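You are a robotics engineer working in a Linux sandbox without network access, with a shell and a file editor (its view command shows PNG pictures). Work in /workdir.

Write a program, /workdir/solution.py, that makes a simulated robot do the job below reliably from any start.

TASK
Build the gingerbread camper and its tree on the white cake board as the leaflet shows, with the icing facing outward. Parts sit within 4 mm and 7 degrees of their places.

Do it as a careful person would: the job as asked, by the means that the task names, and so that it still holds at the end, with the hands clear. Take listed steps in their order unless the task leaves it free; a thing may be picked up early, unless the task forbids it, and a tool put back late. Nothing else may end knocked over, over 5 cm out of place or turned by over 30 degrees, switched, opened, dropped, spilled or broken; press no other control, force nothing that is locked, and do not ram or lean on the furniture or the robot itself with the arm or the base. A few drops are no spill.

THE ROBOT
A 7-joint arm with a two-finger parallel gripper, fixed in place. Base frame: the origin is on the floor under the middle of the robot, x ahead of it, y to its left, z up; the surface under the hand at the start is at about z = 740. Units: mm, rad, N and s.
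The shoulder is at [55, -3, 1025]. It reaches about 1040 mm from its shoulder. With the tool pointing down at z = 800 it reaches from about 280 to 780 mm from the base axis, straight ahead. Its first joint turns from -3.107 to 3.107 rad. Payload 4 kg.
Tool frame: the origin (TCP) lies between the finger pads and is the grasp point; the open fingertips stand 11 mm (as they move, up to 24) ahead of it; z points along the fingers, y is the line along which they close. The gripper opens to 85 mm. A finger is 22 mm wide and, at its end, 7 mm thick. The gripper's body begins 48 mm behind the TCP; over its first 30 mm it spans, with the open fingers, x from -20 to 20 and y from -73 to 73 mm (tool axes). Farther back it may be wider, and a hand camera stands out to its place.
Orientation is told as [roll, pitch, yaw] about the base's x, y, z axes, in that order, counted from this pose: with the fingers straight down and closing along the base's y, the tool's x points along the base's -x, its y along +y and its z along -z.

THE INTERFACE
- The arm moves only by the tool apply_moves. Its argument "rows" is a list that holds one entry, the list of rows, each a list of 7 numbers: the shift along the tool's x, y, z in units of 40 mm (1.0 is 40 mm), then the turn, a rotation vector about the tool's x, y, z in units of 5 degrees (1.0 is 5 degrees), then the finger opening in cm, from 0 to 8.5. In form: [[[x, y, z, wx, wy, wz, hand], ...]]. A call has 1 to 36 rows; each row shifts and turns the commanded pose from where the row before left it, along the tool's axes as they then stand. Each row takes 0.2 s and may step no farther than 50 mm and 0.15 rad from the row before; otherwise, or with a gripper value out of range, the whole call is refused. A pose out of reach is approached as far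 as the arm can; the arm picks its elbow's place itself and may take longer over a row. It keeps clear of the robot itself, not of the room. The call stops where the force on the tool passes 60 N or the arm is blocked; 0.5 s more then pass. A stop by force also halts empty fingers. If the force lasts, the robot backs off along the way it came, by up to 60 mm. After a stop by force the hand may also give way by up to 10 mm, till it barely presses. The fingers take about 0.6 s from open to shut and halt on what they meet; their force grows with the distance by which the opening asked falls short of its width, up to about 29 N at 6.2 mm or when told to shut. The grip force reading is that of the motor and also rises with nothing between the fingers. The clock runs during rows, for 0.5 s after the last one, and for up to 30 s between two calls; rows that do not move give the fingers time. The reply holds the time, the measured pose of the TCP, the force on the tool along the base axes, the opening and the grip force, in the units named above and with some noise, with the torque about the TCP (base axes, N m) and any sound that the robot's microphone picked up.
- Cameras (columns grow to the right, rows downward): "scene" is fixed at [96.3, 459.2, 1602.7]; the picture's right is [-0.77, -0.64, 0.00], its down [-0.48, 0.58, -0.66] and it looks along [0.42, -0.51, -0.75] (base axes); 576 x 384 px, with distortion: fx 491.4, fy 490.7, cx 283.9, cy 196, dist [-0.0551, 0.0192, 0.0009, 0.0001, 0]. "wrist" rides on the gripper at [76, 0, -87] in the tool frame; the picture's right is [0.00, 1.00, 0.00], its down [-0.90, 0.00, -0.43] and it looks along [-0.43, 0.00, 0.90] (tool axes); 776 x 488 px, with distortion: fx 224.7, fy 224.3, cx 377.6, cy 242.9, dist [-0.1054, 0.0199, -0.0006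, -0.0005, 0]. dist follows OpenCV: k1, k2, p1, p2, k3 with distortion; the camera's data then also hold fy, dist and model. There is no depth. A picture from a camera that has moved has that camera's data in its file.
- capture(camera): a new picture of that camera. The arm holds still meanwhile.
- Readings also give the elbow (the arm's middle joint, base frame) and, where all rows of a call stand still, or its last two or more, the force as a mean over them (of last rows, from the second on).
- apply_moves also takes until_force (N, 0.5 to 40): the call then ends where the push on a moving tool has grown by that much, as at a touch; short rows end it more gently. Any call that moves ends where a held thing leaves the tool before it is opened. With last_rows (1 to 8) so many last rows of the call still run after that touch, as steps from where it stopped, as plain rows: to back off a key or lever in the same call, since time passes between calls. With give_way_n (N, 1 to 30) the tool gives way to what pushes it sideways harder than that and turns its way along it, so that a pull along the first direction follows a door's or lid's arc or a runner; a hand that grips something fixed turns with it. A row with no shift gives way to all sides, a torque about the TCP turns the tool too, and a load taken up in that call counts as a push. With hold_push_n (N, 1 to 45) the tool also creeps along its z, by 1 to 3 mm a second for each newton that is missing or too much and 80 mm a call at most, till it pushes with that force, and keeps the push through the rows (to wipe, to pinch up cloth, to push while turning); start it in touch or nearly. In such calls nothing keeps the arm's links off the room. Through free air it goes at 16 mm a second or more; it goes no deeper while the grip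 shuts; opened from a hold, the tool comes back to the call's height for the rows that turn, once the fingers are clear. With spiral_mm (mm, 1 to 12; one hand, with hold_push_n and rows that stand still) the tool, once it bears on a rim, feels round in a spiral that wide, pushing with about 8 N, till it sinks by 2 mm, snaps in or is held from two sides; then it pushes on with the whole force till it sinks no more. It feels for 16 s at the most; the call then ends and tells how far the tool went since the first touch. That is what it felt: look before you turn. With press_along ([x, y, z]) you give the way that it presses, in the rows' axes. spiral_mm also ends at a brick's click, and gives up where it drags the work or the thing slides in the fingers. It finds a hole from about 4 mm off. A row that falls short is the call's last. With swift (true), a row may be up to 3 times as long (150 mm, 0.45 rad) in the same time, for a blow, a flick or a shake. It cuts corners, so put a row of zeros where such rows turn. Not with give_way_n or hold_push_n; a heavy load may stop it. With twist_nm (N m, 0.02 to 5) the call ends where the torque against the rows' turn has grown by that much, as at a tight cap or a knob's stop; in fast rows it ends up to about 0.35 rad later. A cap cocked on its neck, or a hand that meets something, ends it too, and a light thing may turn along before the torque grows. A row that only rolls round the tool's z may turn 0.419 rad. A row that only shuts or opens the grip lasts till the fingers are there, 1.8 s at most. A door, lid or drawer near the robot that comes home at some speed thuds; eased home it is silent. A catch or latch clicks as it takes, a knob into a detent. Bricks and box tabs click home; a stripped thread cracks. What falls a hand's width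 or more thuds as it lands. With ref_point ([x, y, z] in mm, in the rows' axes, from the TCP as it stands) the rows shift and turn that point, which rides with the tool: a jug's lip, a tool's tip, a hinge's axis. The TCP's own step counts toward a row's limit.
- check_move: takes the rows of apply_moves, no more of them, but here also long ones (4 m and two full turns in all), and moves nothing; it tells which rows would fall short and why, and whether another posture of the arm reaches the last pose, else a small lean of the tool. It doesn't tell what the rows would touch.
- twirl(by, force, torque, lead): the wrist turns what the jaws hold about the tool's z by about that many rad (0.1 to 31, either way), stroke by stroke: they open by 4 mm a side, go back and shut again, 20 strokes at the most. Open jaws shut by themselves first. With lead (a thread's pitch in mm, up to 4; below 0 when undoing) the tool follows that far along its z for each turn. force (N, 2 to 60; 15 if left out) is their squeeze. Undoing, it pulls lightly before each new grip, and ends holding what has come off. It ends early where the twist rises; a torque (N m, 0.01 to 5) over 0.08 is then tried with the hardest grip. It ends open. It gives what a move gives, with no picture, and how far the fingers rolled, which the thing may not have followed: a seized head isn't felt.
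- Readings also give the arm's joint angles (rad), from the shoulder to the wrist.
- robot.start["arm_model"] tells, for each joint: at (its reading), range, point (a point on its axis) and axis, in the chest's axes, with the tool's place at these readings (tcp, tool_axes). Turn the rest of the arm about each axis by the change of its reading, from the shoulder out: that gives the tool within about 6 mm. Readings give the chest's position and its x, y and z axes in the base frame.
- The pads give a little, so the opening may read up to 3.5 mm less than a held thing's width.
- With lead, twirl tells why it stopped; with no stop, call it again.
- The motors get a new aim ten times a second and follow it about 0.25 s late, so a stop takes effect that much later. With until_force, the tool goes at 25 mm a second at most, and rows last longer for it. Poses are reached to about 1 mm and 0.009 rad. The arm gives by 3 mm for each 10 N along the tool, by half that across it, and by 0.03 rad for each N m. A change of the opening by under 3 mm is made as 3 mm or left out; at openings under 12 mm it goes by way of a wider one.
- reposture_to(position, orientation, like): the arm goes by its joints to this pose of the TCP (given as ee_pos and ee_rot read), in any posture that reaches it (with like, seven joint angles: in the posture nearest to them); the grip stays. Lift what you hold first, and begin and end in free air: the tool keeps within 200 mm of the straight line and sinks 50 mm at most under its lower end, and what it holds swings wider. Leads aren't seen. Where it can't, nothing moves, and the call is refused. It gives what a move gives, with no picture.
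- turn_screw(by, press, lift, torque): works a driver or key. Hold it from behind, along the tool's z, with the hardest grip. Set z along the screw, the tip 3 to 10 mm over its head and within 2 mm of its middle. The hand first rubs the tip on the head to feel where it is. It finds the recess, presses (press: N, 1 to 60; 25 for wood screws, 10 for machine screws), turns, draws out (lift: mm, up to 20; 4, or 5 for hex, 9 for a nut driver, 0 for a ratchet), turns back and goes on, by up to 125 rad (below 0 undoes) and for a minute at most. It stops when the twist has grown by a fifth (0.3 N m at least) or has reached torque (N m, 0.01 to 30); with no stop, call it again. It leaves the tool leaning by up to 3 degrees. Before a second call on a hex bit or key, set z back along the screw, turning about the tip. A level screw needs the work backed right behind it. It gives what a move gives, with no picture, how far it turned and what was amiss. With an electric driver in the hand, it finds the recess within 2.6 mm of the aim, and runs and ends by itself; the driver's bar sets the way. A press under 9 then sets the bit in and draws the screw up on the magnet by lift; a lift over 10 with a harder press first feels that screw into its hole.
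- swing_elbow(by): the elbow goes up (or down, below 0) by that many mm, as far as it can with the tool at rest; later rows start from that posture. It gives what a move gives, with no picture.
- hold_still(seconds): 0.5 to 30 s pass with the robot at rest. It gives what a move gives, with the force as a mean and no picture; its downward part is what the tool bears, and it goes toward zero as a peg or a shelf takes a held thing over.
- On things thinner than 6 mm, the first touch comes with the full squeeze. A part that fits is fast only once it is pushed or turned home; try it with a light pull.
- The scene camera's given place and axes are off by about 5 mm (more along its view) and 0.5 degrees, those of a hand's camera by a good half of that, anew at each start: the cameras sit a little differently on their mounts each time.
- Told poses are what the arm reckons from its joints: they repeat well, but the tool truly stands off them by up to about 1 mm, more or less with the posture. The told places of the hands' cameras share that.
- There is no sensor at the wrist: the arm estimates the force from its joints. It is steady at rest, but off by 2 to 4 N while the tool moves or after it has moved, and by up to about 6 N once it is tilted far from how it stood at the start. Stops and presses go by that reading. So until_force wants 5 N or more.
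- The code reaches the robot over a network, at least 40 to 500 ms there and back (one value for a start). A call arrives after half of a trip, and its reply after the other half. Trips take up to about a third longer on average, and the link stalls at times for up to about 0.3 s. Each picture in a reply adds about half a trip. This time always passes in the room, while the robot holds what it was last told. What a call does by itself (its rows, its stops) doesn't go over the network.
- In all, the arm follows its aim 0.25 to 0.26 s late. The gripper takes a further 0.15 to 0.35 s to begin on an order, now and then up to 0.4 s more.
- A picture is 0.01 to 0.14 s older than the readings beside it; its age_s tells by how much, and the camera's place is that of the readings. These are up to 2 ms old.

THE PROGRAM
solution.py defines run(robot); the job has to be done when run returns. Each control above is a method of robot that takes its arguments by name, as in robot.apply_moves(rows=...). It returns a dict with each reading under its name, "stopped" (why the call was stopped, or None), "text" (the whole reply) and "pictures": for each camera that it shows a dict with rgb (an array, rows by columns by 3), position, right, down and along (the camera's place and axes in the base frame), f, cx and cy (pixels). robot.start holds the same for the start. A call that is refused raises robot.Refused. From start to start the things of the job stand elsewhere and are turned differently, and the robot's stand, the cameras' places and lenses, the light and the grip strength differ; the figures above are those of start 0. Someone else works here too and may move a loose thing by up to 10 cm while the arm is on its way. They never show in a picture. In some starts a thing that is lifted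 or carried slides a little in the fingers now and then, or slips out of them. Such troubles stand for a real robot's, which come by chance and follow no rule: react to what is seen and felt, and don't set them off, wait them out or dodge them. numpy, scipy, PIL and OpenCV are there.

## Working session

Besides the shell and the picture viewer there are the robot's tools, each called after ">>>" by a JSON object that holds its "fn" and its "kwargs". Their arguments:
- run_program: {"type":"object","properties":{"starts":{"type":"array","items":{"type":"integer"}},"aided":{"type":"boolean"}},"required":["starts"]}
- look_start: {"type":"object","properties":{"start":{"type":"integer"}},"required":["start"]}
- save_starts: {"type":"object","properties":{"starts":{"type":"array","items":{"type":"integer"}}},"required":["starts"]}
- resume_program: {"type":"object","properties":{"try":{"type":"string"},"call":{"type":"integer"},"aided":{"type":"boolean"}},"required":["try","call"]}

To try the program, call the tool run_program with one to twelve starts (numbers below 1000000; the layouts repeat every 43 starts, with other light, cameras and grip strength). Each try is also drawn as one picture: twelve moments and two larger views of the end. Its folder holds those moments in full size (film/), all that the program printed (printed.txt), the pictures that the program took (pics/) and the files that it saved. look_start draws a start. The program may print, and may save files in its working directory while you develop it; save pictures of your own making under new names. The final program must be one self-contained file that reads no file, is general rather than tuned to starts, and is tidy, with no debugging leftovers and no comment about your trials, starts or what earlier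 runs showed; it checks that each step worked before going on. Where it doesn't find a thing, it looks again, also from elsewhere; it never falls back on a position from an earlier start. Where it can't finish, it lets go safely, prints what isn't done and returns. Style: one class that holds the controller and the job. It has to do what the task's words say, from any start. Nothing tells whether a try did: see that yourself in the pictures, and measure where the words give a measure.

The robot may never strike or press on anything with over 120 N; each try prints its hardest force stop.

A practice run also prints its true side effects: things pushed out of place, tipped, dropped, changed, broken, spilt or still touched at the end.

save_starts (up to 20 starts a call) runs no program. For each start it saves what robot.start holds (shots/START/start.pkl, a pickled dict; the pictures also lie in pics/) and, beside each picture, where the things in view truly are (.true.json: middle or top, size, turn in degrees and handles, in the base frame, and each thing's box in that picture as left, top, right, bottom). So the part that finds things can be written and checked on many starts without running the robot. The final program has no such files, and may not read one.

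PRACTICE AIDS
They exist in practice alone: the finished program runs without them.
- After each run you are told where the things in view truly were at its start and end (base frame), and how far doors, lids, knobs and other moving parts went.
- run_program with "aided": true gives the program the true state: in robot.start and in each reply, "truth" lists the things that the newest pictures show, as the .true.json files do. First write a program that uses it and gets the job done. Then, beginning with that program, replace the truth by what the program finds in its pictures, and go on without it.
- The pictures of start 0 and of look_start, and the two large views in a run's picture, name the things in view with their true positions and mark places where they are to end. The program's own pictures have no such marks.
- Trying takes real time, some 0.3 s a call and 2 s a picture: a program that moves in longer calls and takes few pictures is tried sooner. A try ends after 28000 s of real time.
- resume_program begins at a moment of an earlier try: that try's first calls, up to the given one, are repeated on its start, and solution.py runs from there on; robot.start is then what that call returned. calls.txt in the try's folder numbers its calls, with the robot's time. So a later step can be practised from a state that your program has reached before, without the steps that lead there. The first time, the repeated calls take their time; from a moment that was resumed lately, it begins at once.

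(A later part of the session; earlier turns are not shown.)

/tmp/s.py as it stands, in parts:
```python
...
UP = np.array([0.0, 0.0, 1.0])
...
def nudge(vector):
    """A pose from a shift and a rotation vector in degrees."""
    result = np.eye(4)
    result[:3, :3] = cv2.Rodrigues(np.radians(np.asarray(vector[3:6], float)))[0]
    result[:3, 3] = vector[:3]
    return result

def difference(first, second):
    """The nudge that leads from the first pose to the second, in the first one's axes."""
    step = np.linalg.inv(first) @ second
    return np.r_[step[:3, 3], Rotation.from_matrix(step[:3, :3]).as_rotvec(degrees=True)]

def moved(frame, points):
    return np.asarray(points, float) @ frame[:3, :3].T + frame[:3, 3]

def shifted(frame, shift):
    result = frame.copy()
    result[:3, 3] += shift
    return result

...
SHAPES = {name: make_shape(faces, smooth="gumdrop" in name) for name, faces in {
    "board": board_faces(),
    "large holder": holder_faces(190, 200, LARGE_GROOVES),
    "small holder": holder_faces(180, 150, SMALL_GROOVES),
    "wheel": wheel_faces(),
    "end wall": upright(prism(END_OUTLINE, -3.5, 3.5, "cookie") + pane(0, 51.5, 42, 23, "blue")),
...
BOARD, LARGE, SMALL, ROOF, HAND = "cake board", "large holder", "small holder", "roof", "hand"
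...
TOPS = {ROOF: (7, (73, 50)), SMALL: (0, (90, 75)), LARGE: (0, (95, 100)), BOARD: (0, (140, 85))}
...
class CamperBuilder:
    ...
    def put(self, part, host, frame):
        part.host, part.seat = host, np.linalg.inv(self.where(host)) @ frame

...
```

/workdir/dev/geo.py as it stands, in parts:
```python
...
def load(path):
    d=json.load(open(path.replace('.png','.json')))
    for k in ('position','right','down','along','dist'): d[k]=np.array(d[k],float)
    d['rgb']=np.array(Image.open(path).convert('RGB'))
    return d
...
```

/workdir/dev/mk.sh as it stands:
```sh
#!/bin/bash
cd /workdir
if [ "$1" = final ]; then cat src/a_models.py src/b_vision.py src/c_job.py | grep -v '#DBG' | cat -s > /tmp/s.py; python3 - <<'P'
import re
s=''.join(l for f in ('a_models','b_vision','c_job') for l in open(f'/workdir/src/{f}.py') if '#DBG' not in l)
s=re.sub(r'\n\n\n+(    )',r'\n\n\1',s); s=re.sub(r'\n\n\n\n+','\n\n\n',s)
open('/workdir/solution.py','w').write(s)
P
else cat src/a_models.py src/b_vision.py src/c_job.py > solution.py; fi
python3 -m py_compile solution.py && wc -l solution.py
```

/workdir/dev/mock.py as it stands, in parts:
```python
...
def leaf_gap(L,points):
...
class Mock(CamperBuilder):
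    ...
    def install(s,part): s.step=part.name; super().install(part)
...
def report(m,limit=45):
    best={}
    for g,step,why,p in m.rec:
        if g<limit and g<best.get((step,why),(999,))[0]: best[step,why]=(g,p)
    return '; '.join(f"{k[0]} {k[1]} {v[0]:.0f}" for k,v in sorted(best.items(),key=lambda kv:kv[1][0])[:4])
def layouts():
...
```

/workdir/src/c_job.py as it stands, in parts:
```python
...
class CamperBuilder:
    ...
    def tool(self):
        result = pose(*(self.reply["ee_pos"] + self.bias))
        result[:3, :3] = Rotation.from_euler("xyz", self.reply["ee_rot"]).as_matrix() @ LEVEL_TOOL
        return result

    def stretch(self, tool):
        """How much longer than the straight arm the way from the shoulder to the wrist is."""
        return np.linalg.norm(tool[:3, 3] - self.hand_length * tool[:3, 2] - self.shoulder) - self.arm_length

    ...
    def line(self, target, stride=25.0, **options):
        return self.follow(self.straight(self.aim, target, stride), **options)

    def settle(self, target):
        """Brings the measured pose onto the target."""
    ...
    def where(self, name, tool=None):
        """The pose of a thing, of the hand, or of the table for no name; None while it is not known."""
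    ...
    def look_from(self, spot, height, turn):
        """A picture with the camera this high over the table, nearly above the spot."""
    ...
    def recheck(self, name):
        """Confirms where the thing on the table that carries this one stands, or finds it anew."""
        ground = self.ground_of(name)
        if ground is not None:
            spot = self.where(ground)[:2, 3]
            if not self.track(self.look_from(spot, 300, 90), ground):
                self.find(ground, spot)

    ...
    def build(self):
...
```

```bash
cd /workdir; cat > dev/mock2.py <<'E'
from mock import *
rng=np.random.default_rng(0); res=[]
for key,l in layouts().items():
    for trial in range(14):
        a=rng.uniform(0,6.28); R=shifted(l[ROOF],np.r_[rng.uniform(50,100)*np.array([np.cos(a),np.sin(a)]),0])
        pts=moved(R,SHAPES['roof'].corners)
        g0=leaf_gap(l['leaflet'],pts)
        if g0<10 or g0>90: continue
        if any((np.abs(moved(np.linalg.inv(l[n]),pts)[:,:2])<np.array(TOPS[n][1])+5).all(1).any() for n in (BOARD,SMALL,LARGE)): continue
        m=Mock({**l,ROOF:R})
        for n in (BOARD,LARGE,SMALL,ROOF): m.put(m.things[n],None,l[n])
        for p in m.parts[:6]: p.host,p.seat=BOARD,p.goals[0]
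        m.look_from(l[BOARD][:2,3],300,0); m.rec=[]
        m.things[ROOF].seat=R
        m.step='look'; m.recheck(ROOF); m.install(m.things[ROOF])
        g=min(r[0] for r in m.rec); res.append(g)
        if g<15: print(key[0],f"own gap {g0:.0f} min {g:.0f}",report(m,15),flush=True)
res=np.array(res); print(len(res),(res<0).sum(),(res<10).sum(),(res<-30).sum(), 14*len(layouts()))
E
cd dev; python mock2.py
```

```text
5 own gap 12 min 12 roof pick 12; roof travel/carry 14
6 own gap 27 min 11 roof reach_for/pick 11; roof pick 12; roof travel/reach_for/pick 13; roof travel/carry 14
6 own gap 25 min 2 roof pick 2; roof reach_for/pick 3; roof travel/reach_for/pick 9; roof travel/carry 10
9 own gap 14 min 15 roof pick 15
11 own gap 13 min 13 roof pick 13
19 own gap 24 min 5 roof reach_for/pick 5; roof pick 6
20 own gap 18 min -8 roof travel/carry -8
20 own gap 32 min 1 roof travel/carry 1
20 own gap 36 min 7 roof travel/carry 7
22 own gap 22 min 11 roof reach_for/pick 11; roof pick 14
22 own gap 11 min 9 roof reach_for/pick 9; roof pick 12; roof travel/carry 13
23 own gap 59 min 9 roof pick 9; roof reach_for/pick 9
23 own gap 33 min 14 roof reach_for/pick 14; roof pick 15
23 own gap 24 min 2 roof reach_for/pick 2; roof pick 4; roof travel/reach_for/pick 10; roof travel/carry 13
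26 own gap 14 min 14 roof pick 14
27 own gap 14 min 14 roof pick 14
27 own gap 11 min 12 roof pick 12
115 1 8 0 378
```

```bash
cd /workdir; cat > dev/others.py <<'E'
import sys, glob, pickle, numpy as np
for run in sorted(glob.glob('runs/'+sys.argv[1])):
    hist={}
    for f in sorted(glob.glob(run+'/v*.pkl')):
        d=pickle.load(open(f,'rb'))
        for t in d['truth'] or []:
            n=t['name']
            if 'gumdrop' in n or ('cookie' in n and 'holder' not in n): continue
            p=np.array(t['centre'],float); k=int(f[-7:-4])
            pl=hist.setdefault(n,[])
            m=[e for e in pl if np.linalg.norm(p-e[0])<2]
            if m: m[0][2]=k
            else: pl.append([p,k,k,t['size']])
    out=[]
    for n,pl in hist.items():
        for i,a in enumerate(pl):
            for b in pl[i+1:]:
                if b[1]>a[2] and (np.linalg.norm(a[0]-b[0])<110 or n=='leaflet'): out.append(f"{n} v{a[2]}:{a[0].tolist()} v{b[1]}:{b[0].tolist()}")
    tall=[(n,e[0].tolist(),e[3]) for n,pl in hist.items() for e in pl if e[3][2]>110 and n!='leaflet' and np.linalg.norm(e[0][:2])<1000]
    if out or tall: print(run[5:], '; '.join(out), tall)
E
python dev/others.py '04[5-9]_*' | cut -c1-330; python dev/others.py '05*' | cut -c1-330
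```

```text
045_start101 leaflet v58:[579.0, -496.0, 873.0] v59:[582.0, -497.0, 873.0] []
054_start63 leaflet v53:[615.0, -539.0, 873.0] v54:[738.0, -391.0, 873.0] []
```

```bash
cd /workdir; dev/mk.sh
```

```text
1419 solution.py
```

>>> {"fn": "run_program", "kwargs": {"starts": [20,101,64,67,68,71,72,73,74,108,113,109], "aided": true}}

```text
start 20: the program ran to its end; ended at 780 s after 449 calls; force stops 0; side effects: none; picture: runs/055_start20/film.png
truly, at the start (base frame, mm): slotted cake board middle [392.0, -371.0, 751.0], turned 134.0 degrees; door side cookie middle [527.0, -176.0, 801.0], turned -118.0 degrees; window side cookie middle [593.0, -211.0, 801.0], turned 62.0 degrees; end wall cookie middle [682.0, -203.0, 793.0], turned -118.0 degrees; chocolate wheel cookie middle [185.0, -516.0, 771.0], turned -134.0 degrees; end wall cookie middle [637.0, -288.0, 793.0], turned -118.0 degrees; chocolate wheel cookie middle [120.0, -582.0, 771.0], turned -134.0 degrees; roof cookie middle [374.0, -767.0, 751.0], turned 37.0 degrees; red gumdrop middle [82.0, -557.0, 772.0], turned -134.0 degrees; green gumdrop middle [159.0, -478.0, 772.0], turned -134.0 degrees; yellow gumdrop middle [120.0, -517.0, 772.0], turned -134.0 degrees; forked tree cookie middle [224.0, -555.0, 792.0], turned -134.0 degrees; pointed tree cookie middle [160.0, -620.0, 796.0], turned -134.0 degrees; large cookie holder middle [593.0, -211.0, 751.0], turned -118.0 degrees; leaflet middle [615.0, -539.0, 873.0], turned -135.0 degrees; small cookie holder middle [160.0, -556.0, 751.0], turned -134.0 degrees
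truly, at the end (base frame, mm): slotted cake board middle [392.0, -371.0, 751.0], turned 134.0 degrees; door side cookie middle [445.0, -373.0, 801.0], turned 134.0 degrees; window side cookie middle [392.0, -424.0, 801.0], turned -46.0 degrees; end wall cookie middle [375.0, -353.0, 793.0], turned -136.0 degrees; chocolate wheel cookie middle [395.0, -451.0, 771.0], turned 134.0 degrees; roof cookie middle [418.0, -398.0, 855.0], turned 134.0 degrees; red gumdrop middle [453.0, -435.0, 861.0], turned -107.0 degrees; green gumdrop middle [398.0, -347.0, 861.0], turned -106.0 degrees; yellow gumdrop middle [367.0, -378.0, 861.0], turned -106.0 degrees; forked tree cookie middle [328.0, -305.0, 792.0], turned -46.0 degrees; pointed tree cookie middle [328.0, -305.0, 809.0], turned -136.0 degrees; leaflet middle [615.0, -539.0, 873.0], turned -135.0 degrees; large cookie holder middle [593.0, -211.0, 751.0], turned -118.0 degrees; small cookie holder middle [160.0, -556.0, 751.0], turned -134.0 degrees
The camper and its tree are built.

start 101: the program ran to its end; ended at 841 s after 448 calls; force stops 0; side effects: none; picture: runs/055_start101/film.png
truly, at the start (base frame, mm): slotted cake board middle [379.0, -303.0, 751.0], turned -147.0 degrees; door side cookie middle [528.0, -65.0, 801.0], turned -116.0 degrees; window side cookie middle [595.0, -97.0, 801.0], turned 64.0 degrees; end wall cookie middle [684.0, -86.0, 793.0], turned -116.0 degrees; chocolate wheel cookie middle [136.0, -389.0, 771.0], turned -143.0 degrees; end wall cookie middle [642.0, -173.0, 793.0], turned -116.0 degrees; chocolate wheel cookie middle [62.0, -445.0, 771.0], turned -143.0 degrees; roof cookie middle [235.0, -623.0, 751.0], turned -83.0 degrees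; red gumdrop middle [28.0, -414.0, 772.0], turned -143.0 degrees; green gumdrop middle [116.0, -348.0, 772.0], turned -143.0 degrees; yellow gumdrop middle [72.0, -381.0, 772.0], turned -143.0 degrees; forked tree cookie middle [169.0, -433.0, 792.0], turned -143.0 degrees; pointed tree cookie middle [95.0, -489.0, 796.0], turned -143.0 degrees; small cookie holder middle [105.0, -425.0, 751.0], turned -143.0 degrees
truly, at the end (base frame, mm): slotted cake board middle [379.0, -303.0, 751.0], turned -147.0 degrees; door side cookie middle [390.0, -252.0, 801.0], turned -146.0 degrees; window side cookie middle [430.0, -314.0, 801.0], turned 34.0 degrees; end wall cookie middle [462.0, -248.0, 793.0], turned 124.0 degrees; chocolate wheel cookie middle [400.0, -226.0, 771.0], turned -147.0 degrees; roof cookie middle [410.0, -282.0, 855.0], turned -147.0 degrees; red gumdrop middle [452.0, -255.0, 861.0], turned -88.0 degrees; green gumdrop middle [356.0, -291.0, 861.0], turned -117.0 degrees; yellow gumdrop middle [381.0, -328.0, 861.0], turned -118.0 degrees; forked tree cookie middle [301.0, -353.0, 792.0], turned 33.0 degrees; pointed tree cookie middle [302.0, -353.0, 809.0], turned -57.0 degrees; leaflet middle [579.0, -496.0, 873.0], turned -143.0 degrees; large cookie holder middle [595.0, -97.0, 751.0], turned -116.0 degrees; small cookie holder middle [105.0, -425.0, 751.0], turned -143.0 degrees
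The camper and its tree are built.

start 64: the program ran to its end; ended at 733 s after 432 calls; force stops 0; side effects: none; picture: runs/055_start64/film.png
truly, at the start (base frame, mm): slotted cake board middle [378.0, -350.0, 751.0], turned 144.0 degrees; door side cookie middle [599.0, -135.0, 801.0], turned -129.0 degrees; window side cookie middle [657.0, -182.0, 801.0], turned 51.0 degrees; end wall cookie middle [746.0, -191.0, 793.0], turned -129.0 degrees; chocolate wheel cookie middle [197.0, -448.0, 771.0], turned -134.0 degrees; end wall cookie middle [685.0, -266.0, 793.0], turned -129.0 degrees; chocolate wheel cookie middle [132.0, -514.0, 771.0], turned -134.0 degrees; roof cookie middle [278.0, -630.0, 751.0], turned -128.0 degrees; red gumdrop middle [94.0, -489.0, 772.0], turned -134.0 degrees; green gumdrop middle [171.0, -411.0, 772.0], turned -134.0 degrees; yellow gumdrop middle [132.0, -450.0, 772.0], turned -134.0 degrees; forked tree cookie middle [236.0, -487.0, 792.0], turned -134.0 degrees; pointed tree cookie middle [172.0, -553.0, 796.0], turned -134.0 degrees; large cookie holder middle [657.0, -182.0, 751.0], turned -129.0 degrees; camping bowl middle [746.0, -25.0, 764.0], turned -135.0 degrees
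truly, at the end (base frame, mm): slotted cake board middle [378.0, -350.0, 751.0], turned 144.0 degrees; door side cookie middle [430.0, -342.0, 801.0], turned 143.0 degrees; window side cookie middle [386.0, -402.0, 801.0], turned -37.0 degrees; end wall cookie middle [358.0, -335.0, 793.0], turned -127.0 degrees; chocolate wheel cookie middle [394.0, -427.0, 771.0], turned 143.0 degrees; roof cookie middle [408.0, -372.0, 855.0], turned 143.0 degrees; red gumdrop middle [448.0, -401.0, 861.0], turned -98.0 degrees; green gumdrop middle [381.0, -324.0, 861.0], turned -97.0 degrees; yellow gumdrop middle [355.0, -359.0, 861.0], turned -97.0 degrees; forked tree cookie middle [303.0, -294.0, 792.0], turned -37.0 degrees; pointed tree cookie middle [303.0, -295.0, 809.0], turned -127.0 degrees; large cookie holder middle [657.0, -182.0, 751.0], turned -129.0 degrees; leaflet middle [682.0, -566.0, 873.0], turned -136.0 degrees; small cookie holder middle [172.0, -488.0, 751.0], turned -134.0 degrees
The camper and its tree are built.

start 67: the program ran to its end; ended at 650 s after 397 calls; force stops 0; side effects: none; picture: runs/055_start67/film.png
truly, at the start (base frame, mm): slotted cake board middle [388.0, -402.0, 751.0], turned 121.0 degrees; door side cookie middle [512.0, -142.0, 801.0], turned -129.0 degrees; window side cookie middle [570.0, -189.0, 801.0], turned 51.0 degrees; end wall cookie middle [659.0, -199.0, 793.0], turned -129.0 degrees; chocolate wheel cookie middle [162.0, -485.0, 771.0], turned -127.0 degrees; end wall cookie middle [598.0, -274.0, 793.0], turned -129.0 degrees; chocolate wheel cookie middle [106.0, -558.0, 771.0], turned -127.0 degrees; roof cookie middle [289.0, -606.0, 751.0], turned 53.0 degrees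; red gumdrop middle [65.0, -538.0, 772.0], turned -127.0 degrees; green gumdrop middle [132.0, -450.0, 772.0], turned -127.0 degrees; yellow gumdrop middle [98.0, -494.0, 772.0], turned -127.0 degrees; forked tree cookie middle [206.0, -518.0, 792.0], turned -127.0 degrees; pointed tree cookie middle [150.0, -591.0, 796.0], turned -127.0 degrees; small cookie holder middle [142.0, -527.0, 751.0], turned -127.0 degrees; large cookie holder middle [570.0, -189.0, 751.0], turned -129.0 degrees
truly, at the end (base frame, mm): slotted cake board middle [388.0, -402.0, 751.0], turned 121.0 degrees; door side cookie middle [439.0, -414.0, 801.0], turned 121.0 degrees; window side cookie middle [375.0, -452.0, 801.0], turned -59.0 degrees; end wall cookie middle [375.0, -381.0, 793.0], turned -149.0 degrees; chocolate wheel cookie middle [463.0, -426.0, 771.0], turned -59.0 degrees; roof cookie middle [407.0, -434.0, 855.0], turned 120.0 degrees; red gumdrop middle [433.0, -477.0, 861.0], turned -89.0 degrees; green gumdrop middle [400.0, -380.0, 861.0], turned -120.0 degrees; yellow gumdrop middle [363.0, -402.0, 861.0], turned -89.0 degrees; forked tree cookie middle [341.0, -322.0, 792.0], turned -59.0 degrees; pointed tree cookie middle [341.0, -323.0, 809.0], turned 31.0 degrees; leaflet middle [622.0, -620.0, 873.0], turned -120.0 degrees; large cookie holder middle [570.0, -189.0, 751.0], turned -129.0 degrees; small cookie holder middle [142.0, -527.0, 751.0], turned -127.0 degrees
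The camper and its tree are built.

start 68: the program ran to its end; ended at 627 s after 404 calls; force stops 0; side effects: none; picture: runs/055_start68/film.png
truly, at the start (base frame, mm): slotted cake board middle [360.0, -278.0, 751.0], turned 54.0 degrees; door side cookie middle [541.0, -51.0, 801.0], turned -130.0 degrees; window side cookie middle [598.0, -99.0, 801.0], turned 50.0 degrees; end wall cookie middle [687.0, -111.0, 793.0], turned -130.0 degrees; chocolate wheel cookie middle [205.0, -461.0, 771.0], turned -138.0 degrees; end wall cookie middle [625.0, -184.0, 793.0], turned -130.0 degrees; chocolate wheel cookie middle [136.0, -522.0, 771.0], turned -138.0 degrees; roof cookie middle [432.0, -704.0, 751.0], turned -60.0 degrees; red gumdrop middle [100.0, -495.0, 772.0], turned -138.0 degrees; green gumdrop middle [181.0, -421.0, 772.0], turned -138.0 degrees; yellow gumdrop middle [140.0, -458.0, 772.0], turned -138.0 degrees; forked tree cookie middle [242.0, -501.0, 792.0], turned -138.0 degrees; pointed tree cookie middle [173.0, -563.0, 796.0], turned -138.0 degrees; small cookie holder middle [177.0, -499.0, 751.0], turned -138.0 degrees
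truly, at the end (base frame, mm): slotted cake board middle [360.0, -278.0, 751.0], turned 54.0 degrees; door side cookie middle [369.0, -330.0, 801.0], turned 54.0 degrees; window side cookie middle [309.0, -286.0, 801.0], turned -126.0 degrees; chocolate wheel cookie middle [283.0, -295.0, 771.0], turned -126.0 degrees; end wall cookie middle [302.0, -359.0, 793.0], turned -36.0 degrees; roof cookie middle [338.0, -308.0, 856.0], turned 54.0 degrees; red gumdrop middle [308.0, -349.0, 861.0], turned -126.0 degrees; green gumdrop middle [386.0, -281.0, 861.0], turned -96.0 degrees; yellow gumdrop middle [351.0, -255.0, 861.0], turned -97.0 degrees; forked tree cookie middle [416.0, -203.0, 792.0], turned 54.0 degrees; pointed tree cookie middle [416.0, -203.0, 809.0], turned -36.0 degrees; leaflet middle [667.0, -403.0, 873.0], turned -134.0 degrees; large cookie holder middle [598.0, -99.0, 751.0], turned -130.0 degrees; small cookie holder middle [177.0, -499.0, 751.0], turned -138.0 degrees
The camper and its tree are built.

start 71: the program ran to its end; ended at 785 s after 437 calls; force stops 0; side effects: none; picture: runs/055_start71/film.png
truly, at the start (base frame, mm): slotted cake board middle [391.0, -457.0, 751.0], turned -30.0 degrees; door side cookie middle [518.0, -249.0, 801.0], turned -115.0 degrees; window side cookie middle [587.0, -280.0, 801.0], turned 65.0 degrees; end wall cookie middle [675.0, -268.0, 793.0], turned -115.0 degrees; chocolate wheel cookie middle [182.0, -550.0, 771.0], turned -152.0 degrees; end wall cookie middle [635.0, -355.0, 793.0], turned -115.0 degrees; chocolate wheel cookie middle [100.0, -593.0, 771.0], turned -152.0 degrees; roof cookie middle [220.0, -822.0, 751.0], turned 80.0 degrees; red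 gumdrop middle [71.0, -558.0, 772.0], turned -152.0 degrees; green gumdrop middle [169.0, -506.0, 772.0], turned -152.0 degrees; yellow gumdrop middle [120.0, -532.0, 772.0], turned -152.0 degrees; forked tree cookie middle [207.0, -599.0, 792.0], turned -152.0 degrees; pointed tree cookie middle [126.0, -642.0, 796.0], turned -152.0 degrees; small cookie holder middle [146.0, -581.0, 751.0], turned -152.0 degrees
truly, at the end (base frame, mm): slotted cake board middle [391.0, -457.0, 751.0], turned -30.0 degrees; door side cookie middle [340.0, -470.0, 801.0], turned -30.0 degrees; window side cookie middle [376.0, -406.0, 801.0], turned 150.0 degrees; chocolate wheel cookie middle [365.0, -382.0, 771.0], turned 151.0 degrees; end wall cookie middle [305.0, -408.0, 793.0], turned -119.0 degrees; roof cookie middle [359.0, -438.0, 855.0], turned -30.0 degrees; red gumdrop middle [315.0, -414.0, 861.0], turned -120.0 degrees; green gumdrop middle [391.0, -482.0, 861.0], turned -120.0 degrees; yellow gumdrop middle [413.0, -444.0, 861.0], turned -120.0 degrees; forked tree cookie middle [472.0, -503.0, 792.0], turned -30.0 degrees; pointed tree cookie middle [471.0, -504.0, 809.0], turned -120.0 degrees; leaflet middle [656.0, -636.0, 873.0], turned -141.0 degrees; large cookie holder middle [587.0, -280.0, 751.0], turned -115.0 degrees; small cookie holder middle [146.0, -581.0, 751.0], turned -152.0 degrees
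The camper and its tree are built.

start 72: the program ran to its end; ended at 665 s after 424 calls; force stops 0; side effects: none; picture: runs/055_start72/film.png
truly, at the start (base frame, mm): slotted cake board middle [456.0, -362.0, 751.0], turned -14.0 degrees; door side cookie middle [592.0, -104.0, 801.0], turned -129.0 degrees; window side cookie middle [650.0, -152.0, 801.0], turned 51.0 degrees; end wall cookie middle [738.0, -162.0, 793.0], turned -129.0 degrees; chocolate wheel cookie middle [192.0, -477.0, 771.0], turned -117.0 degrees; end wall cookie middle [677.0, -237.0, 793.0], turned -129.0 degrees; chocolate wheel cookie middle [151.0, -559.0, 771.0], turned -117.0 degrees; roof cookie middle [315.0, -677.0, 751.0], turned -105.0 degrees; red gumdrop middle [107.0, -547.0, 772.0], turned -117.0 degrees; green gumdrop middle [156.0, -449.0, 772.0], turned -117.0 degrees; yellow gumdrop middle [131.0, -498.0, 772.0], turned -117.0 degrees; forked tree cookie middle [241.0, -502.0, 792.0], turned -117.0 degrees; pointed tree cookie middle [200.0, -584.0, 796.0], turned -117.0 degrees; small cookie holder middle [181.0, -523.0, 751.0], turned -117.0 degrees
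truly, at the end (base frame, mm): slotted cake board middle [456.0, -362.0, 751.0], turned -14.0 degrees; door side cookie middle [411.0, -388.0, 801.0], turned -14.0 degrees; window side cookie middle [430.0, -316.0, 801.0], turned 166.0 degrees; chocolate wheel cookie middle [411.0, -295.0, 771.0], turned 166.0 degrees; roof cookie middle [421.0, -352.0, 855.0], turned -14.0 degrees; red gumdrop middle [373.0, -339.0, 861.0], turned -123.0 degrees; green gumdrop middle [463.0, -386.0, 861.0], turned -75.0 degrees; yellow gumdrop middle [475.0, -344.0, 861.0], turned -74.0 degrees; forked tree cookie middle [545.0, -385.0, 792.0], turned -14.0 degrees; pointed tree cookie middle [546.0, -385.0, 809.0], turned -105.0 degrees; leaflet middle [695.0, -549.0, 873.0], turned -132.0 degrees; large cookie holder middle [650.0, -152.0, 751.0], turned -129.0 degrees; small cookie holder middle [181.0, -523.0, 751.0], turned -117.0 degrees
The camper and its tree are built.

start 73: the program ran to its end; ended at 650 s after 393 calls; force stops 0; side effects: none; picture: runs/055_start73/film.png
truly, at the start (base frame, mm): slotted cake board middle [341.0, -424.0, 751.0], turned -64.0 degrees; door side cookie middle [491.0, -201.0, 801.0], turned -131.0 degrees; window side cookie middle [548.0, -251.0, 801.0], turned 49.0 degrees; end wall cookie middle [636.0, -264.0, 793.0], turned -131.0 degrees; chocolate wheel cookie middle [131.0, -501.0, 771.0], turned -143.0 degrees; end wall cookie middle [573.0, -336.0, 793.0], turned -131.0 degrees; chocolate wheel cookie middle [58.0, -557.0, 771.0], turned -143.0 degrees; roof cookie middle [212.0, -706.0, 751.0], turned -57.0 degrees; red gumdrop middle [23.0, -527.0, 772.0], turned -143.0 degrees; green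 gumdrop middle [111.0, -460.0, 772.0], turned -143.0 degrees; yellow gumdrop middle [67.0, -494.0, 772.0], turned -143.0 degrees; forked tree cookie middle [164.0, -545.0, 792.0], turned -143.0 degrees; pointed tree cookie middle [91.0, -601.0, 796.0], turned -143.0 degrees; small cookie holder middle [100.0, -537.0, 751.0], turned -143.0 degrees
truly, at the end (base frame, mm): slotted cake board middle [341.0, -424.0, 751.0], turned -64.0 degrees; door side cookie middle [292.0, -407.0, 801.0], turned -64.0 degrees; window side cookie middle [359.0, -375.0, 801.0], turned 116.0 degrees; chocolate wheel cookie middle [363.0, -348.0, 771.0], turned -64.0 degrees; end wall cookie middle [298.0, -335.0, 793.0], turned -154.0 degrees; roof cookie middle [327.0, -391.0, 855.0], turned -64.0 degrees; red gumdrop middle [305.0, -346.0, 861.0], turned -124.0 degrees; green gumdrop middle [330.0, -446.0, 861.0], turned -125.0 degrees; yellow gumdrop middle [369.0, -426.0, 861.0], turned -125.0 degrees; forked tree cookie middle [383.0, -508.0, 792.0], turned -64.0 degrees; pointed tree cookie middle [382.0, -508.0, 809.0], turned 26.0 degrees; large cookie holder middle [548.0, -251.0, 751.0], turned -131.0 degrees; leaflet middle [593.0, -670.0, 873.0], turned -145.0 degrees; small cookie holder middle [100.0, -537.0, 751.0], turned -143.0 degrees
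The camper and its tree are built.

start 74: the program ran to its end; ended at 713 s after 413 calls; force stops 0; side effects: none; picture: runs/055_start74/film.png
truly, at the start (base frame, mm): slotted cake board middle [302.0, -359.0, 751.0], turned -37.0 degrees; door side cookie middle [420.0, -88.0, 801.0], turned -133.0 degrees; window side cookie middle [475.0, -140.0, 801.0], turned 47.0 degrees; end wall cookie middle [563.0, -156.0, 793.0], turned -133.0 degrees; chocolate wheel cookie middle [59.0, -484.0, 771.0], turned -133.0 degrees; end wall cookie middle [497.0, -226.0, 793.0], turned -133.0 degrees; chocolate wheel cookie middle [-3.0, -551.0, 771.0], turned -133.0 degrees; roof cookie middle [209.0, -657.0, 751.0], turned -149.0 degrees; red gumdrop middle [-43.0, -527.0, 772.0], turned -133.0 degrees; green gumdrop middle [32.0, -447.0, 772.0], turned -133.0 degrees; yellow gumdrop middle [-5.0, -487.0, 772.0], turned -133.0 degrees; forked tree cookie middle [99.0, -521.0, 792.0], turned -133.0 degrees; pointed tree cookie middle [37.0, -589.0, 796.0], turned -133.0 degrees; leaflet middle [523.0, -510.0, 873.0], turned -135.0 degrees; large cookie holder middle [475.0, -140.0, 751.0], turned -133.0 degrees
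truly, at the end (base frame, mm): slotted cake board middle [302.0, -359.0, 751.0], turned -37.0 degrees; door side cookie middle [249.0, -366.0, 801.0], turned -37.0 degrees; window side cookie middle [295.0, -307.0, 801.0], turned 143.0 degrees; end wall cookie middle [223.0, -299.0, 793.0], turned -127.0 degrees; chocolate wheel cookie middle [223.0, -365.0, 771.0], turned 142.0 degrees; roof cookie middle [272.0, -336.0, 855.0], turned -37.0 degrees; red gumdrop middle [232.0, -306.0, 861.0], turned -97.0 degrees; green gumdrop middle [298.0, -385.0, 861.0], turned -96.0 degrees; yellow gumdrop middle [325.0, -350.0, 861.0], turned -97.0 degrees; forked tree cookie middle [376.0, -416.0, 792.0], turned -37.0 degrees; pointed tree cookie middle [376.0, -416.0, 809.0], turned -127.0 degrees; leaflet middle [523.0, -510.0, 873.0], turned -135.0 degrees; large cookie holder middle [475.0, -140.0, 751.0], turned -133.0 degrees; small cookie holder middle [35.0, -524.0, 751.0], turned -133.0 degrees
The camper and its tree are built.

start 108: the program ran to its end; ended at 695 s after 451 calls; force stops 0; side effects: none; picture: runs/055_start108/film.png
truly, at the start (base frame, mm): slotted cake board middle [406.0, -441.0, 751.0], turned -25.0 degrees; door side cookie middle [570.0, -254.0, 801.0], turned -114.0 degrees; window side cookie middle [639.0, -284.0, 801.0], turned 66.0 degrees; end wall cookie middle [727.0, -270.0, 793.0], turned -114.0 degrees; chocolate wheel cookie middle [210.0, -514.0, 771.0], turned -134.0 degrees; end wall cookie middle [688.0, -358.0, 793.0], turned -114.0 degrees; chocolate wheel cookie middle [147.0, -581.0, 771.0], turned -134.0 degrees; roof cookie middle [399.0, -763.0, 751.0], turned 129.0 degrees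; red gumdrop middle [108.0, -556.0, 772.0], turned -134.0 degrees; green gumdrop middle [184.0, -477.0, 772.0], turned -134.0 degrees; yellow gumdrop middle [146.0, -516.0, 772.0], turned -134.0 degrees; forked tree cookie middle [250.0, -552.0, 792.0], turned -134.0 degrees; pointed tree cookie middle [187.0, -619.0, 796.0], turned -134.0 degrees; small cookie holder middle [186.0, -554.0, 751.0], turned -134.0 degrees
truly, at the end (base frame, mm): slotted cake board middle [406.0, -441.0, 751.0], turned -25.0 degrees; door side cookie middle [357.0, -460.0, 801.0], turned -25.0 degrees; window side cookie middle [388.0, -393.0, 801.0], turned 155.0 degrees; end wall cookie middle [316.0, -400.0, 793.0], turned -115.0 degrees; chocolate wheel cookie middle [331.0, -464.0, 771.0], turned 156.0 degrees; roof cookie middle [373.0, -426.0, 855.0], turned -25.0 degrees; red gumdrop middle [327.0, -406.0, 861.0], turned -115.0 degrees; green gumdrop middle [409.0, -467.0, 861.0], turned -115.0 degrees; yellow gumdrop middle [428.0, -427.0, 861.0], turned -115.0 degrees; forked tree cookie middle [490.0, -480.0, 792.0], turned -24.0 degrees; pointed tree cookie middle [490.0, -479.0, 809.0], turned -114.0 degrees; leaflet middle [691.0, -581.0, 873.0], turned -136.0 degrees; large cookie holder middle [639.0, -284.0, 751.0], turned -114.0 degrees; small cookie holder middle [186.0, -554.0, 751.0], turned -134.0 degrees
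The camper and its tree are built.

start 113: the program ran to its end; ended at 820 s after 436 calls; force stops 0; side effects: none; picture: runs/055_start113/film.png
truly, at the start (base frame, mm): slotted cake board middle [446.0, -541.0, 751.0], turned -38.0 degrees; door side cookie middle [593.0, -185.0, 801.0], turned -164.0 degrees; window side cookie middle [613.0, -257.0, 801.0], turned 16.0 degrees; end wall cookie middle [680.0, -317.0, 793.0], turned -164.0 degrees; chocolate wheel cookie middle [199.0, -623.0, 771.0], turned -131.0 degrees; end wall cookie middle [587.0, -343.0, 793.0], turned -164.0 degrees; chocolate wheel cookie middle [139.0, -692.0, 771.0], turned -131.0 degrees; roof cookie middle [310.0, -838.0, 751.0], turned 61.0 degrees; red gumdrop middle [99.0, -669.0, 772.0], turned -131.0 degrees; green gumdrop middle [171.0, -586.0, 772.0], turned -131.0 degrees; yellow gumdrop middle [135.0, -628.0, 772.0], turned -131.0 degrees; forked tree cookie middle [241.0, -659.0, 792.0], turned -131.0 degrees; pointed tree cookie middle [181.0, -728.0, 796.0], turned -131.0 degrees; small cookie holder middle [177.0, -664.0, 751.0], turned -131.0 degrees
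truly, at the end (base frame, mm): slotted cake board middle [446.0, -541.0, 751.0], turned -38.0 degrees; door side cookie middle [394.0, -547.0, 801.0], turned -38.0 degrees; window side cookie middle [441.0, -489.0, 801.0], turned 142.0 degrees; end wall cookie middle [368.0, -480.0, 793.0], turned -128.0 degrees; chocolate wheel cookie middle [367.0, -546.0, 771.0], turned 142.0 degrees; roof cookie middle [418.0, -518.0, 855.0], turned -39.0 degrees; red gumdrop middle [379.0, -487.0, 861.0], turned -98.0 degrees; green gumdrop middle [443.0, -566.0, 861.0], turned -129.0 degrees; yellow gumdrop middle [471.0, -532.0, 861.0], turned -99.0 degrees; forked tree cookie middle [519.0, -598.0, 792.0], turned -38.0 degrees; pointed tree cookie middle [518.0, -598.0, 809.0], turned -128.0 degrees; leaflet middle [683.0, -711.0, 873.0], turned -133.0 degrees; large cookie holder middle [613.0, -257.0, 751.0], turned -164.0 degrees; small cookie holder middle [177.0, -664.0, 751.0], turned -131.0 degrees
The camper and its tree are built.

start 109: the program ran to its end; ended at 659 s after 410 calls; force stops 0; side effects: none; picture: runs/055_start109/film.png
truly, at the start (base frame, mm): slotted cake board middle [335.0, -512.0, 751.0], turned 127.0 degrees; door side cookie middle [566.0, -227.0, 801.0], turned -147.0 degrees; window side cookie middle [606.0, -290.0, 801.0], turned 33.0 degrees; end wall cookie middle [687.0, -327.0, 793.0], turned -147.0 degrees; chocolate wheel cookie middle [183.0, -618.0, 771.0], turned -144.0 degrees; end wall cookie middle [607.0, -379.0, 793.0], turned -147.0 degrees; chocolate wheel cookie middle [109.0, -672.0, 771.0], turned -144.0 degrees; roof cookie middle [247.0, -835.0, 751.0], turned 71.0 degrees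; red gumdrop middle [75.0, -641.0, 772.0], turned -144.0 degrees; green gumdrop middle [163.0, -576.0, 772.0], turned -144.0 degrees; yellow gumdrop middle [119.0, -609.0, 772.0], turned -144.0 degrees; forked tree cookie middle [215.0, -662.0, 792.0], turned -144.0 degrees; pointed tree cookie middle [141.0, -717.0, 796.0], turned -144.0 degrees; small cookie holder middle [152.0, -653.0, 751.0], turned -144.0 degrees
truly, at the end (base frame, mm): slotted cake board middle [335.0, -512.0, 751.0], turned 127.0 degrees; door side cookie middle [386.0, -519.0, 801.0], turned 127.0 degrees; window side cookie middle [327.0, -564.0, 801.0], turned -53.0 degrees; end wall cookie middle [319.0, -492.0, 793.0], turned -143.0 degrees; roof cookie middle [357.0, -540.0, 855.0], turned 127.0 degrees; red gumdrop middle [386.0, -579.0, 861.0], turned -113.0 degrees; green gumdrop middle [344.0, -487.0, 861.0], turned -114.0 degrees; yellow gumdrop middle [308.0, -513.0, 861.0], turned -112.0 degrees; forked tree cookie middle [278.0, -437.0, 792.0], turned -53.0 degrees; pointed tree cookie middle [278.0, -438.0, 809.0], turned -143.0 degrees; leaflet middle [599.0, -688.0, 873.0], turned -140.0 degrees; small cookie holder middle [152.0, -653.0, 751.0], turned -144.0 degrees; large cookie holder middle [606.0, -290.0, 751.0], turned -147.0 degrees
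The camper and its tree are built.
```

```bash
cd /workdir; python dev/judge.py '055_*' | cut -c1-260; python dev/others.py '055*'; grep -hE "stopped|LOST|HEARD|plan roof|lag" runs/055_*/log.txt | cut -c1-150; python dev/mock.py | grep -E "^(2[0-9]|3[0-9]) "; cat dev/judge.py | head -60
```

```text
055_start20 OK worst 1.5 closings 22 maxF 6.0 views 108
055_start64 OK worst 1.4 closings 23 maxF 4.4 views 100
055_start67 OK worst 1.5 closings 22 maxF 6.1 views 100
055_start68 OK worst 1.4 closings 22 maxF 4.5 views 100
055_start71 OK worst 1.5 closings 24 maxF 6.8 views 110
055_start72 OK worst 2.4 closings 21 maxF 6.7 views 111
     [red gumdrop] PICK FAILED
     [red gumdrop] NOTE upright
055_start73 OK worst 3.1 closings 20 maxF 7.3 views 100
055_start74 OK worst 1.3 closings 21 maxF 4.9 views 100
055_start101 OK worst 1.2 closings 26 maxF 4.5 views 111
     [roof] stopped: stopped in row 5: the held thing left the tool; the commanded pose is now the measured one [ 3.315e+02 -1.891e+02  2.350e+01  3.000e-01 -0.000e+00 -6.400e+01] [2
     [roof] LOST
     in-hand: [(54, 'roof', [1.1, -0.2, 131.7], 0)]
055_start108 OK worst 1.8 closings 23 maxF 7.6 views 115
     [roof] PICK FAILED
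055_start109 OK worst 2.8 closings 21 maxF 7.5 views 103
055_start113 OK worst 1.6 closings 22 maxF 4.2 views 110
     [green gumdrop] ring height 0.42 share 0.84 NOTE
     in-hand: [(34, 'front wall', [0.2, -2.0, -0.4], 4), (97, 'forked tree', [-0.2, 0.1, 0.1], 4), (104, 'pointed tree', [-0.2, -0.7, -1.4], 10), (105, 'pointed tree', [-0.7, -0.6, 0.1], 8), (106, 'pointed tree', [-0.6, -0.2, -0.9], 8)]
   plan roof: cost 0.4 cake board heading 0 pitch 0 lean 0 goal 0
   stopped: stopped in row 5: the held thing left the tool; the commanded pose is now the measured one [ 3.315e+02 -1.891e+02  2.350e+01  3.000e-01 -0
   LOST
   plan roof: cost 0.4 cake board heading 0 pitch 0 lean 0 goal 0
   plan roof: cost 3.8 large holder heading 180 pitch 30 lean 0 goal 13
   plan roof: cost 5.8 large holder heading 180 pitch 46 lean 0 goal 13
   plan roof: cost 1.5 cake board heading 270 pitch 0 lean 0 goal 0
   plan roof: cost 4.9 cake board heading 180 pitch 38 lean 0 goal 0
   plan roof: cost 6.9 large holder heading 180 pitch 54 lean 0 goal 16
   plan roof: cost 1.6 cake board heading 270 pitch 0 lean 0 goal 0
   plan roof: cost 4.8 large holder heading 270 pitch 30 lean 0 goal 9
   plan roof: cost 0.3 cake board heading 180 pitch 0 lean 0 goal 0
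   plan roof: cost 0.5 cake board heading 180 pitch 0 lean 0 goal 0
   plan roof: cost 0.2 cake board heading 180 pitch 0 lean 0 goal 0
   plan roof: cost 2.9 cake board heading 0 pitch 20 lean 0 goal 0
   plan roof: cost 3.8 large holder heading 180 pitch 30 lean 0 goal 13
   plan roof: cost 1.5 cake board heading 270 pitch 0 lean 0 goal 0
   plan roof: cost 1.5 cake board heading 0 pitch 10 lean 0 goal 0
   plan roof: cost 1.4 cake board heading 0 pitch 10 lean 0 goal 0
   plan roof: cost 0.3 cake board heading 0 pitch 0 lean 0 goal 0
20 [ 615. -539.] min 29 t 304 roof travel/carry 29; roof pick 43 
21 [ 682. -566.] min 109 t 289  
22 [ 691. -581.] min 57 t 313  
23 [ 599. -688.] min 67 t 297  
23 [ 657. -711.] min 128 t 299  
24 [ 622. -620.] min 101 t 274  
25 [ 667. -403.] min 83 t 294  
26 [ 701. -633.] min 69 t 298  
27 [ 683. -711.] min 71 t 338  
28 [ 656. -636.] min 97 t 311  
29 [ 695. -549.] min 101 t 297  
30 [ 593. -670.] min 77 t 273  
31 [ 523. -510.] min 45 t 295  
"""judges aided runs from the last truth of each part; also lists notable log lines"""
import sys; sys.path.insert(0,'/workdir/dev')
from ih import *
import re
GOAL={'wheel':[(-59,52.5,771,0,180),(-59,-52.5,771,0,180)],'end wall':[(-99,0,793,-90,360),(25,0,793,90,360)],'window side':[(-37,37,801,180,360)],'door side':[(-37,-37,801,0,360)],
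 'roof':[(-37,0,855,0,360)],'yellow':[(13,22,861,0,1)],'green':[(13,-22,861,0,1)],'red gum':[(-87,0,861,0,1)],'forked':[(93,0,792,0,180)],'pointed':[(93,0,809,90,180)]}
for d0 in sorted(sum([glob.glob(f'/workdir/runs/{r}') for r in sys.argv[1:]],[]),key=lambda p:int(p.split('start')[-1])):
    fs=sorted(glob.glob(d0+'/v[0-9]*.pkl')); T=[pickle.load(open(f,'rb'))['truth'] or [] for f in fs]
    B=[t for ts in T for t in ts if 'board' in t['name']]
    bad=[]; worst=0
    if B:
        b=B[-1]; F=np.linalg.inv(pose(*b['centre'][:2],0,b['yaw']))
        for key,gs in GOAL.items():
            for g in gs:
                res=None
                for ts in T[::-1]:
                    c=[t for t in ts if key in t['name'] and (len(gs)==1 or np.linalg.norm(moved(F,t['centre'])-g[:3])<40)]
                    if c: res=c[0]; break
                if res is None: bad.append(f'{key} absent'); continue
                e=np.linalg.norm(moved(F,res['centre'])-g[:3]); a=abs((res['yaw']-b['yaw']-g[3]+g[4]/2)%g[4]-g[4]/2); tl=0 if key=='wheel' else res['tilt']
                worst=max(worst,e)
                if e>3.5 or a>5 or tl>5: bad.append(f"{key} off {e:.0f} yaw {a:.0f} tilt {tl}")
    L=open(d0+'/log.txt').read().split('\n'); step=''; notes=[]; grips=[]
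    for l in L:
        if l.startswith('STEP'): step=' '.join(l.split()[1:-1])
        if re.search('HEARD|LOST|FAILED|GAVE|stopped|lag|NOTE',l): notes.append(f'     [{step}] '+l.strip()[:170])
        m=re.search(r'grip asked (\S+) gap (\S+) force (\S+)',l)
        if m: grips.append(float(m[3]))
    slid=[(n,k,e.round(1).tolist(),t['tilt']) for n,k,by,e,t,r in rows(os.path.basename(d0)) if np.linalg.norm(e)>2.8 or (t['tilt']>3 and k[-5:]!='wheel' and by!='find' and k!='roof')]
    print(os.path.basename(d0),'OK' if B and not bad else 'BAD '+'; '.join(bad),f'worst {worst:.1f} closings {len(grips)} maxF {max(grips,default=0)} views {len(fs)}')
    for n in notes[:10]: print(n)
    if slid: print('     in-hand:',slid[:6])
```

```bash
cd /workdir; sed -n '/STEP pointed/,/STEP review/p' runs/055_start113/log.txt | cut -c1-170; cat > dev/mock3.py <<'E'
from mock import *
import io,contextlib
class M(Mock):
    def set_down(s,part,host,goal):
        t=s.where(host)@goal@np.linalg.inv(part.seat)
        s.out.append((part.name,s.stretch(t),s.stretch(shifted(t,(part.entry+3)*UP)),s.stretch(shifted(t,36*UP)),np.linalg.norm(difference(t,s.aim)[3:])))
        return super().set_down(part,host,goal)
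    def grip(s,part,w):
        s.out.append(('take '+part.name,s.stretch(s.aim),s.stretch(shifted(s.aim,18*UP)),0,0)); return True
for key,l in layouts().items():
    m=M(l); m.out=[]
    with contextlib.redirect_stdout(io.StringIO()) as o: m.build()
    print(key[0],'; '.join(f"{n} {a:.0f} {b:.0f} ({c:.0f}) lean {d:.0f}" for n,a,b,c,d in m.out if b>-14),flush=True)
E
cd dev; python mock3.py | awk 'NF>1'
```

```text
STEP pointed tree 742.7
   plan pointed tree: cost 278.6 cake board heading 0 pitch 30 lean 0 goal 1
   v101 fit small holder: [ 0.64  0.33 -0.05] +-[0.15 0.19 0.17] share 0.91 n 216 colour 0.92 area 10664 least 0.88
   v101 fit pointed tree: [-0.02  0.26] +-[0.98 0.22] share 0.65 n 48 colour 0.78 area 435 least 0.14
   v102 fit small holder: [-0.17 -0.27  0.02] +-[0.16 0.17 0.15] share 0.83 n 200 colour 0.92 area 12337 least 0.77
   v102 fit pointed tree: [0.04 0.2 ] +-[0.69 0.21] share 0.59 n 43 colour 0.82 area 546 least 0.24
   v103 fit pointed tree: [ 2.64 -0.09] +-[0.48 0.14] share 0.68 n 49 colour 0.81 area 875 least 0.54
   aside [-0.22  0.42  0.15 -0.07  0.09 -0.28]
   grip asked 6.55 gap 6.8 force 2.0 [0.0, 0.9, 1.2]
   closed 6.8 2.8 [0.0, 0.9, 1.0] [ 0.13 -0.74 -0.45  0.1  -0.08  0.32]
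   lifted 6.8 2.7 [2.0, 1.7, -0.5]
   v104 fit cake board: [-0.27 -0.66 -0.02] +-[0.09 0.07 0.06] share 0.92 n 818 colour 0.78 area 19442 least 0.87
   v105 fit cake board: [-0.08 -0.03  0.02] +-[0.08 0.07 0.05] share 0.90 n 849 colour 0.78 area 23208 least 0.80
   v106 fit cake board: [-0.2  -0.07 -0.02] +-[0.08 0.06 0.05] share 0.87 n 857 colour 0.77 area 26968 least 0.74
   seated [-1.29  0.66  0.1 ] [1.5, -0.2, 2.0] 6.8 2.4
   v107 fit pointed tree: [-0.86 -0.61 -0.61  0.17  0.34  0.22] +-[0.55 0.39 2.47 0.33 0.85 0.58] share 0.86 n 64 colour 0.75 area 701 least 0.70
STEP review 0
17 take rear wall -8 -5 (0) lean 0; take front wall -12 -10 (0) lean 0
26 take rear wall -15 -13 (0) lean 0; take front wall -15 -13 (0) lean 0
27 pointed tree 3 17 (9) lean 7
```

```bash
cd /workdir; cat dev/mkres.py; cat tmp/x8.py; tail -32 runs/055_start113/calls.txt | head -22
```

```text
"""dev only: solution.py that resumes from dump N of a run; prints the call number"""
import sys,pickle,base64,subprocess,re,glob
run,n=sys.argv[1],int(sys.argv[2]); extra=open(sys.argv[3]).read() if len(sys.argv)>3 else ''
subprocess.run(['/workdir/dev/mk.sh'])
d=pickle.load(open(f'/workdir/runs/{run}/v{n:03d}.pkl','rb'))
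s=pickle.load(open(f"/workdir/shots/{int(run.split('start')[1])%43}/start.pkl",'rb'))
L=open(f'/workdir/runs/{run}/log.txt').read().split('\n'); step=None
for l in L:
    if l.startswith('STEP'): step=' '.join(l.split()[1:-1])
    if re.match(rf'\s+v{n} ',l): break
blob=base64.b64encode(pickle.dumps(dict(state=d['state'],correction=d['correction'],bias=d.get('bias',0*d['correction'][0,:3]),reply=d['reply'],step=step,start={k:s[k] for k in ('arm_model','chest position')}))).decode()
open('/workdir/solution.py','a').write(f'''

def run(robot):
    import pickle, base64
    d = pickle.loads(base64.b64decode("{blob}"))
    b = CamperBuilder(SimpleNamespace(start={{**d["reply"], **d["start"]}}))
    b.robot, b.correction, b.bias = robot, d["correction"], d["bias"]
    b.aim = b.tool()
    for k, (h, s) in d["state"].items(): b.things[k].host, b.things[k].seat = h, s
    names = [p.name for p in b.parts]
    todo = b.parts[names.index(d["step"]):]
    for p in b.parts: p.done = p not in todo
    b.parts = todo
    b.find_kit = lambda: None
'''+''.join('    '+l+'\n' for l in extra.split('\n'))+'''
    b.build()
''')
caps=[l.split()[0] for l in open(f'/workdir/runs/{run}/calls.txt') if 'capture' in l]
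print('step',step,'call',caps[n-1],'(if no scene pictures were taken)',len(caps),len(glob.glob(f'/workdir/runs/{run}/v*.pkl')))
b.parts = b.parts[:1]
b.review = lambda: None
405 756.7 s apply_moves
406 757.7 s apply_moves
407 758.7 s apply_moves
408 759.7 s apply_moves
409 760.0 s capture
410 761.9 s apply_moves
411 763.2 s hold_still
412 765.4 s apply_moves
413 771.9 s apply_moves
414 772.1 s capture
415 774.6 s apply_moves
416 774.9 s capture
417 777.0 s apply_moves
418 777.3 s capture
419 779.0 s apply_moves
420 780.0 s apply_moves
421 781.0 s apply_moves
422 782.0 s apply_moves
423 790.0 s apply_moves
424 793.7 s apply_moves
425 794.9 s apply_moves
426 795.9 s apply_moves
```

```bash
cd /workdir; cat > tmp/x20.py <<'E'
part = b.parts[0]
b.opening = 6.55
b.aim = b.tool()
goal = min(part.goals, key=lambda g: np.linalg.norm(difference(b.where(BOARD) @ g, b.where(part.name))[3:]))
target = b.where(BOARD) @ goal @ np.linalg.inv(part.seat)
def show(tag, t):
    e = b.tool()
    foot = (b.where(part.name) [:3, 3] - (t @ part.seat)[:3, 3])
    print(tag, "stretch", round(b.stretch(t), 1), "got", round(b.stretch(e), 1), "tcp", (e[:3, 3] - t[:3, 3]).round(1), "rot", difference(t, e)[3:].round(1), "foot", foot.round(1), "elbow", b.reply["joint angles"][3], b.reply["wrist_force"])
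above = shifted(target, 75 * UP)
b.line(above, 2.0); show("above", above)
b.settle(above); show("settled", above); print(difference(above, b.aim).round(1))
start = b.aim
for k in range(1, 9):
    b.line(start @ nudge(difference(start, target) * k / 8), 1.5); show(75 - 75 * k / 8, shifted(target, (75 - 75 * k / 8) * UP))
return
E
python dev/mkres.py 055_start113 106 tmp/x20.py
```

```text
1419 solution.pyTraceback (most recent call last):
  File "/workdir/dev/mkres.py", line 6, in <module>
    s=pickle.load(open(f"/workdir/shots/{int(run.split('start')[1])%43}/start.pkl",'rb'))
                  ~~~~^^^^^^^^^^^^^^^^^^^^^^^^^^^^^^^^^^^^^^^^^^^^^^^^^^^^^^^^^^^^^^^^^^
FileNotFoundError: [Errno 2] No such file or directory: '/workdir/shots/27/start.pkl'
```

>>> {"fn": "resume_program", "kwargs": {"try": "055_start113", "call": 418, "aided": true}}

```text
start 113: the program crashed; ended at 778 s after 0 calls; force stops 0; side effects: gb tree tip is still touched; picture: runs/056_start113/film.png
truly, at the start (base frame, mm): slotted cake board middle [446.0, -541.0, 751.0], turned -38.0 degrees; door side cookie middle [593.0, -185.0, 801.0], turned -164.0 degrees; window side cookie middle [613.0, -257.0, 801.0], turned 16.0 degrees; end wall cookie middle [680.0, -317.0, 793.0], turned -164.0 degrees; chocolate wheel cookie middle [199.0, -623.0, 771.0], turned -131.0 degrees; end wall cookie middle [587.0, -343.0, 793.0], turned -164.0 degrees; chocolate wheel cookie middle [139.0, -692.0, 771.0], turned -131.0 degrees; roof cookie middle [310.0, -838.0, 751.0], turned 61.0 degrees; red gumdrop middle [99.0, -669.0, 772.0], turned -131.0 degrees; green gumdrop middle [171.0, -586.0, 772.0], turned -131.0 degrees; yellow gumdrop middle [135.0, -628.0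, 772.0], turned -131.0 degrees; forked tree cookie middle [241.0, -659.0, 792.0], turned -131.0 degrees; pointed tree cookie middle [181.0, -728.0, 796.0], turned -131.0 degrees; small cookie holder middle [177.0, -664.0, 751.0], turned -131.0 degrees
truly, at the end (base frame, mm): slotted cake board middle [446.0, -541.0, 751.0], turned -38.0 degrees; door side cookie middle [394.0, -547.0, 801.0], turned -38.0 degrees; window side cookie middle [441.0, -489.0, 801.0], turned 142.0 degrees; end wall cookie middle [466.0, -557.0, 793.0], turned 51.0 degrees; end wall cookie middle [368.0, -480.0, 793.0], turned -128.0 degrees; chocolate wheel cookie middle [367.0, -546.0, 771.0], turned 142.0 degrees; roof cookie middle [418.0, -518.0, 855.0], turned -39.0 degrees; red gumdrop middle [379.0, -487.0, 861.0], turned -98.0 degrees; green gumdrop middle [443.0, -566.0, 861.0], turned -129.0 degrees; yellow gumdrop middle [471.0, -532.0, 861.0], turned -99.0 degrees; forked tree cookie middle [520.0, -599.0, 792.0], turned -39.0 degrees; pointed tree cookie middle [523.0, -604.0, 886.0], turned -128.0 degrees; leaflet middle [683.0, -711.0, 873.0], turned -133.0 degrees; large cookie holder middle [613.0, -257.0, 751.0], turned -164.0 degrees; small cookie holder middle [177.0, -664.0, 751.0], turned -131.0 degrees
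Traceback (most recent call last):
  File "solution.py", line 1419, in run
    CamperBuilder(robot).build()
    ~~~~~~~~~~~~~~~~~~~~~~~~~~^^
  File "solution.py", line 1400, in build
    self.find_kit()
    ~~~~~~~~~~~~~^^
  File "solution.py", line 1391, in find_kit
    scene = make_view(self.robot.start["pictures"]["scene"])
                      ~~~~~~~~~~~~~~~~~~~~~~~~~~~~^^^^^^^^^
KeyError: 'scene'
```

```bash
cd /workdir; sed -i 's#^s=pickle.load(open(f"/workdir/shots.*#s=pickle.load(open("/workdir/shots/0/start.pkl","rb")); s["chest position"]=d["reply"]["chest position"]#' dev/mkres.py; python dev/mkres.py 055_start113 106 tmp/x20.py
```

```text
1419 solution.py
step pointed tree call 418 (if no scene pictures were taken) 110 110
```

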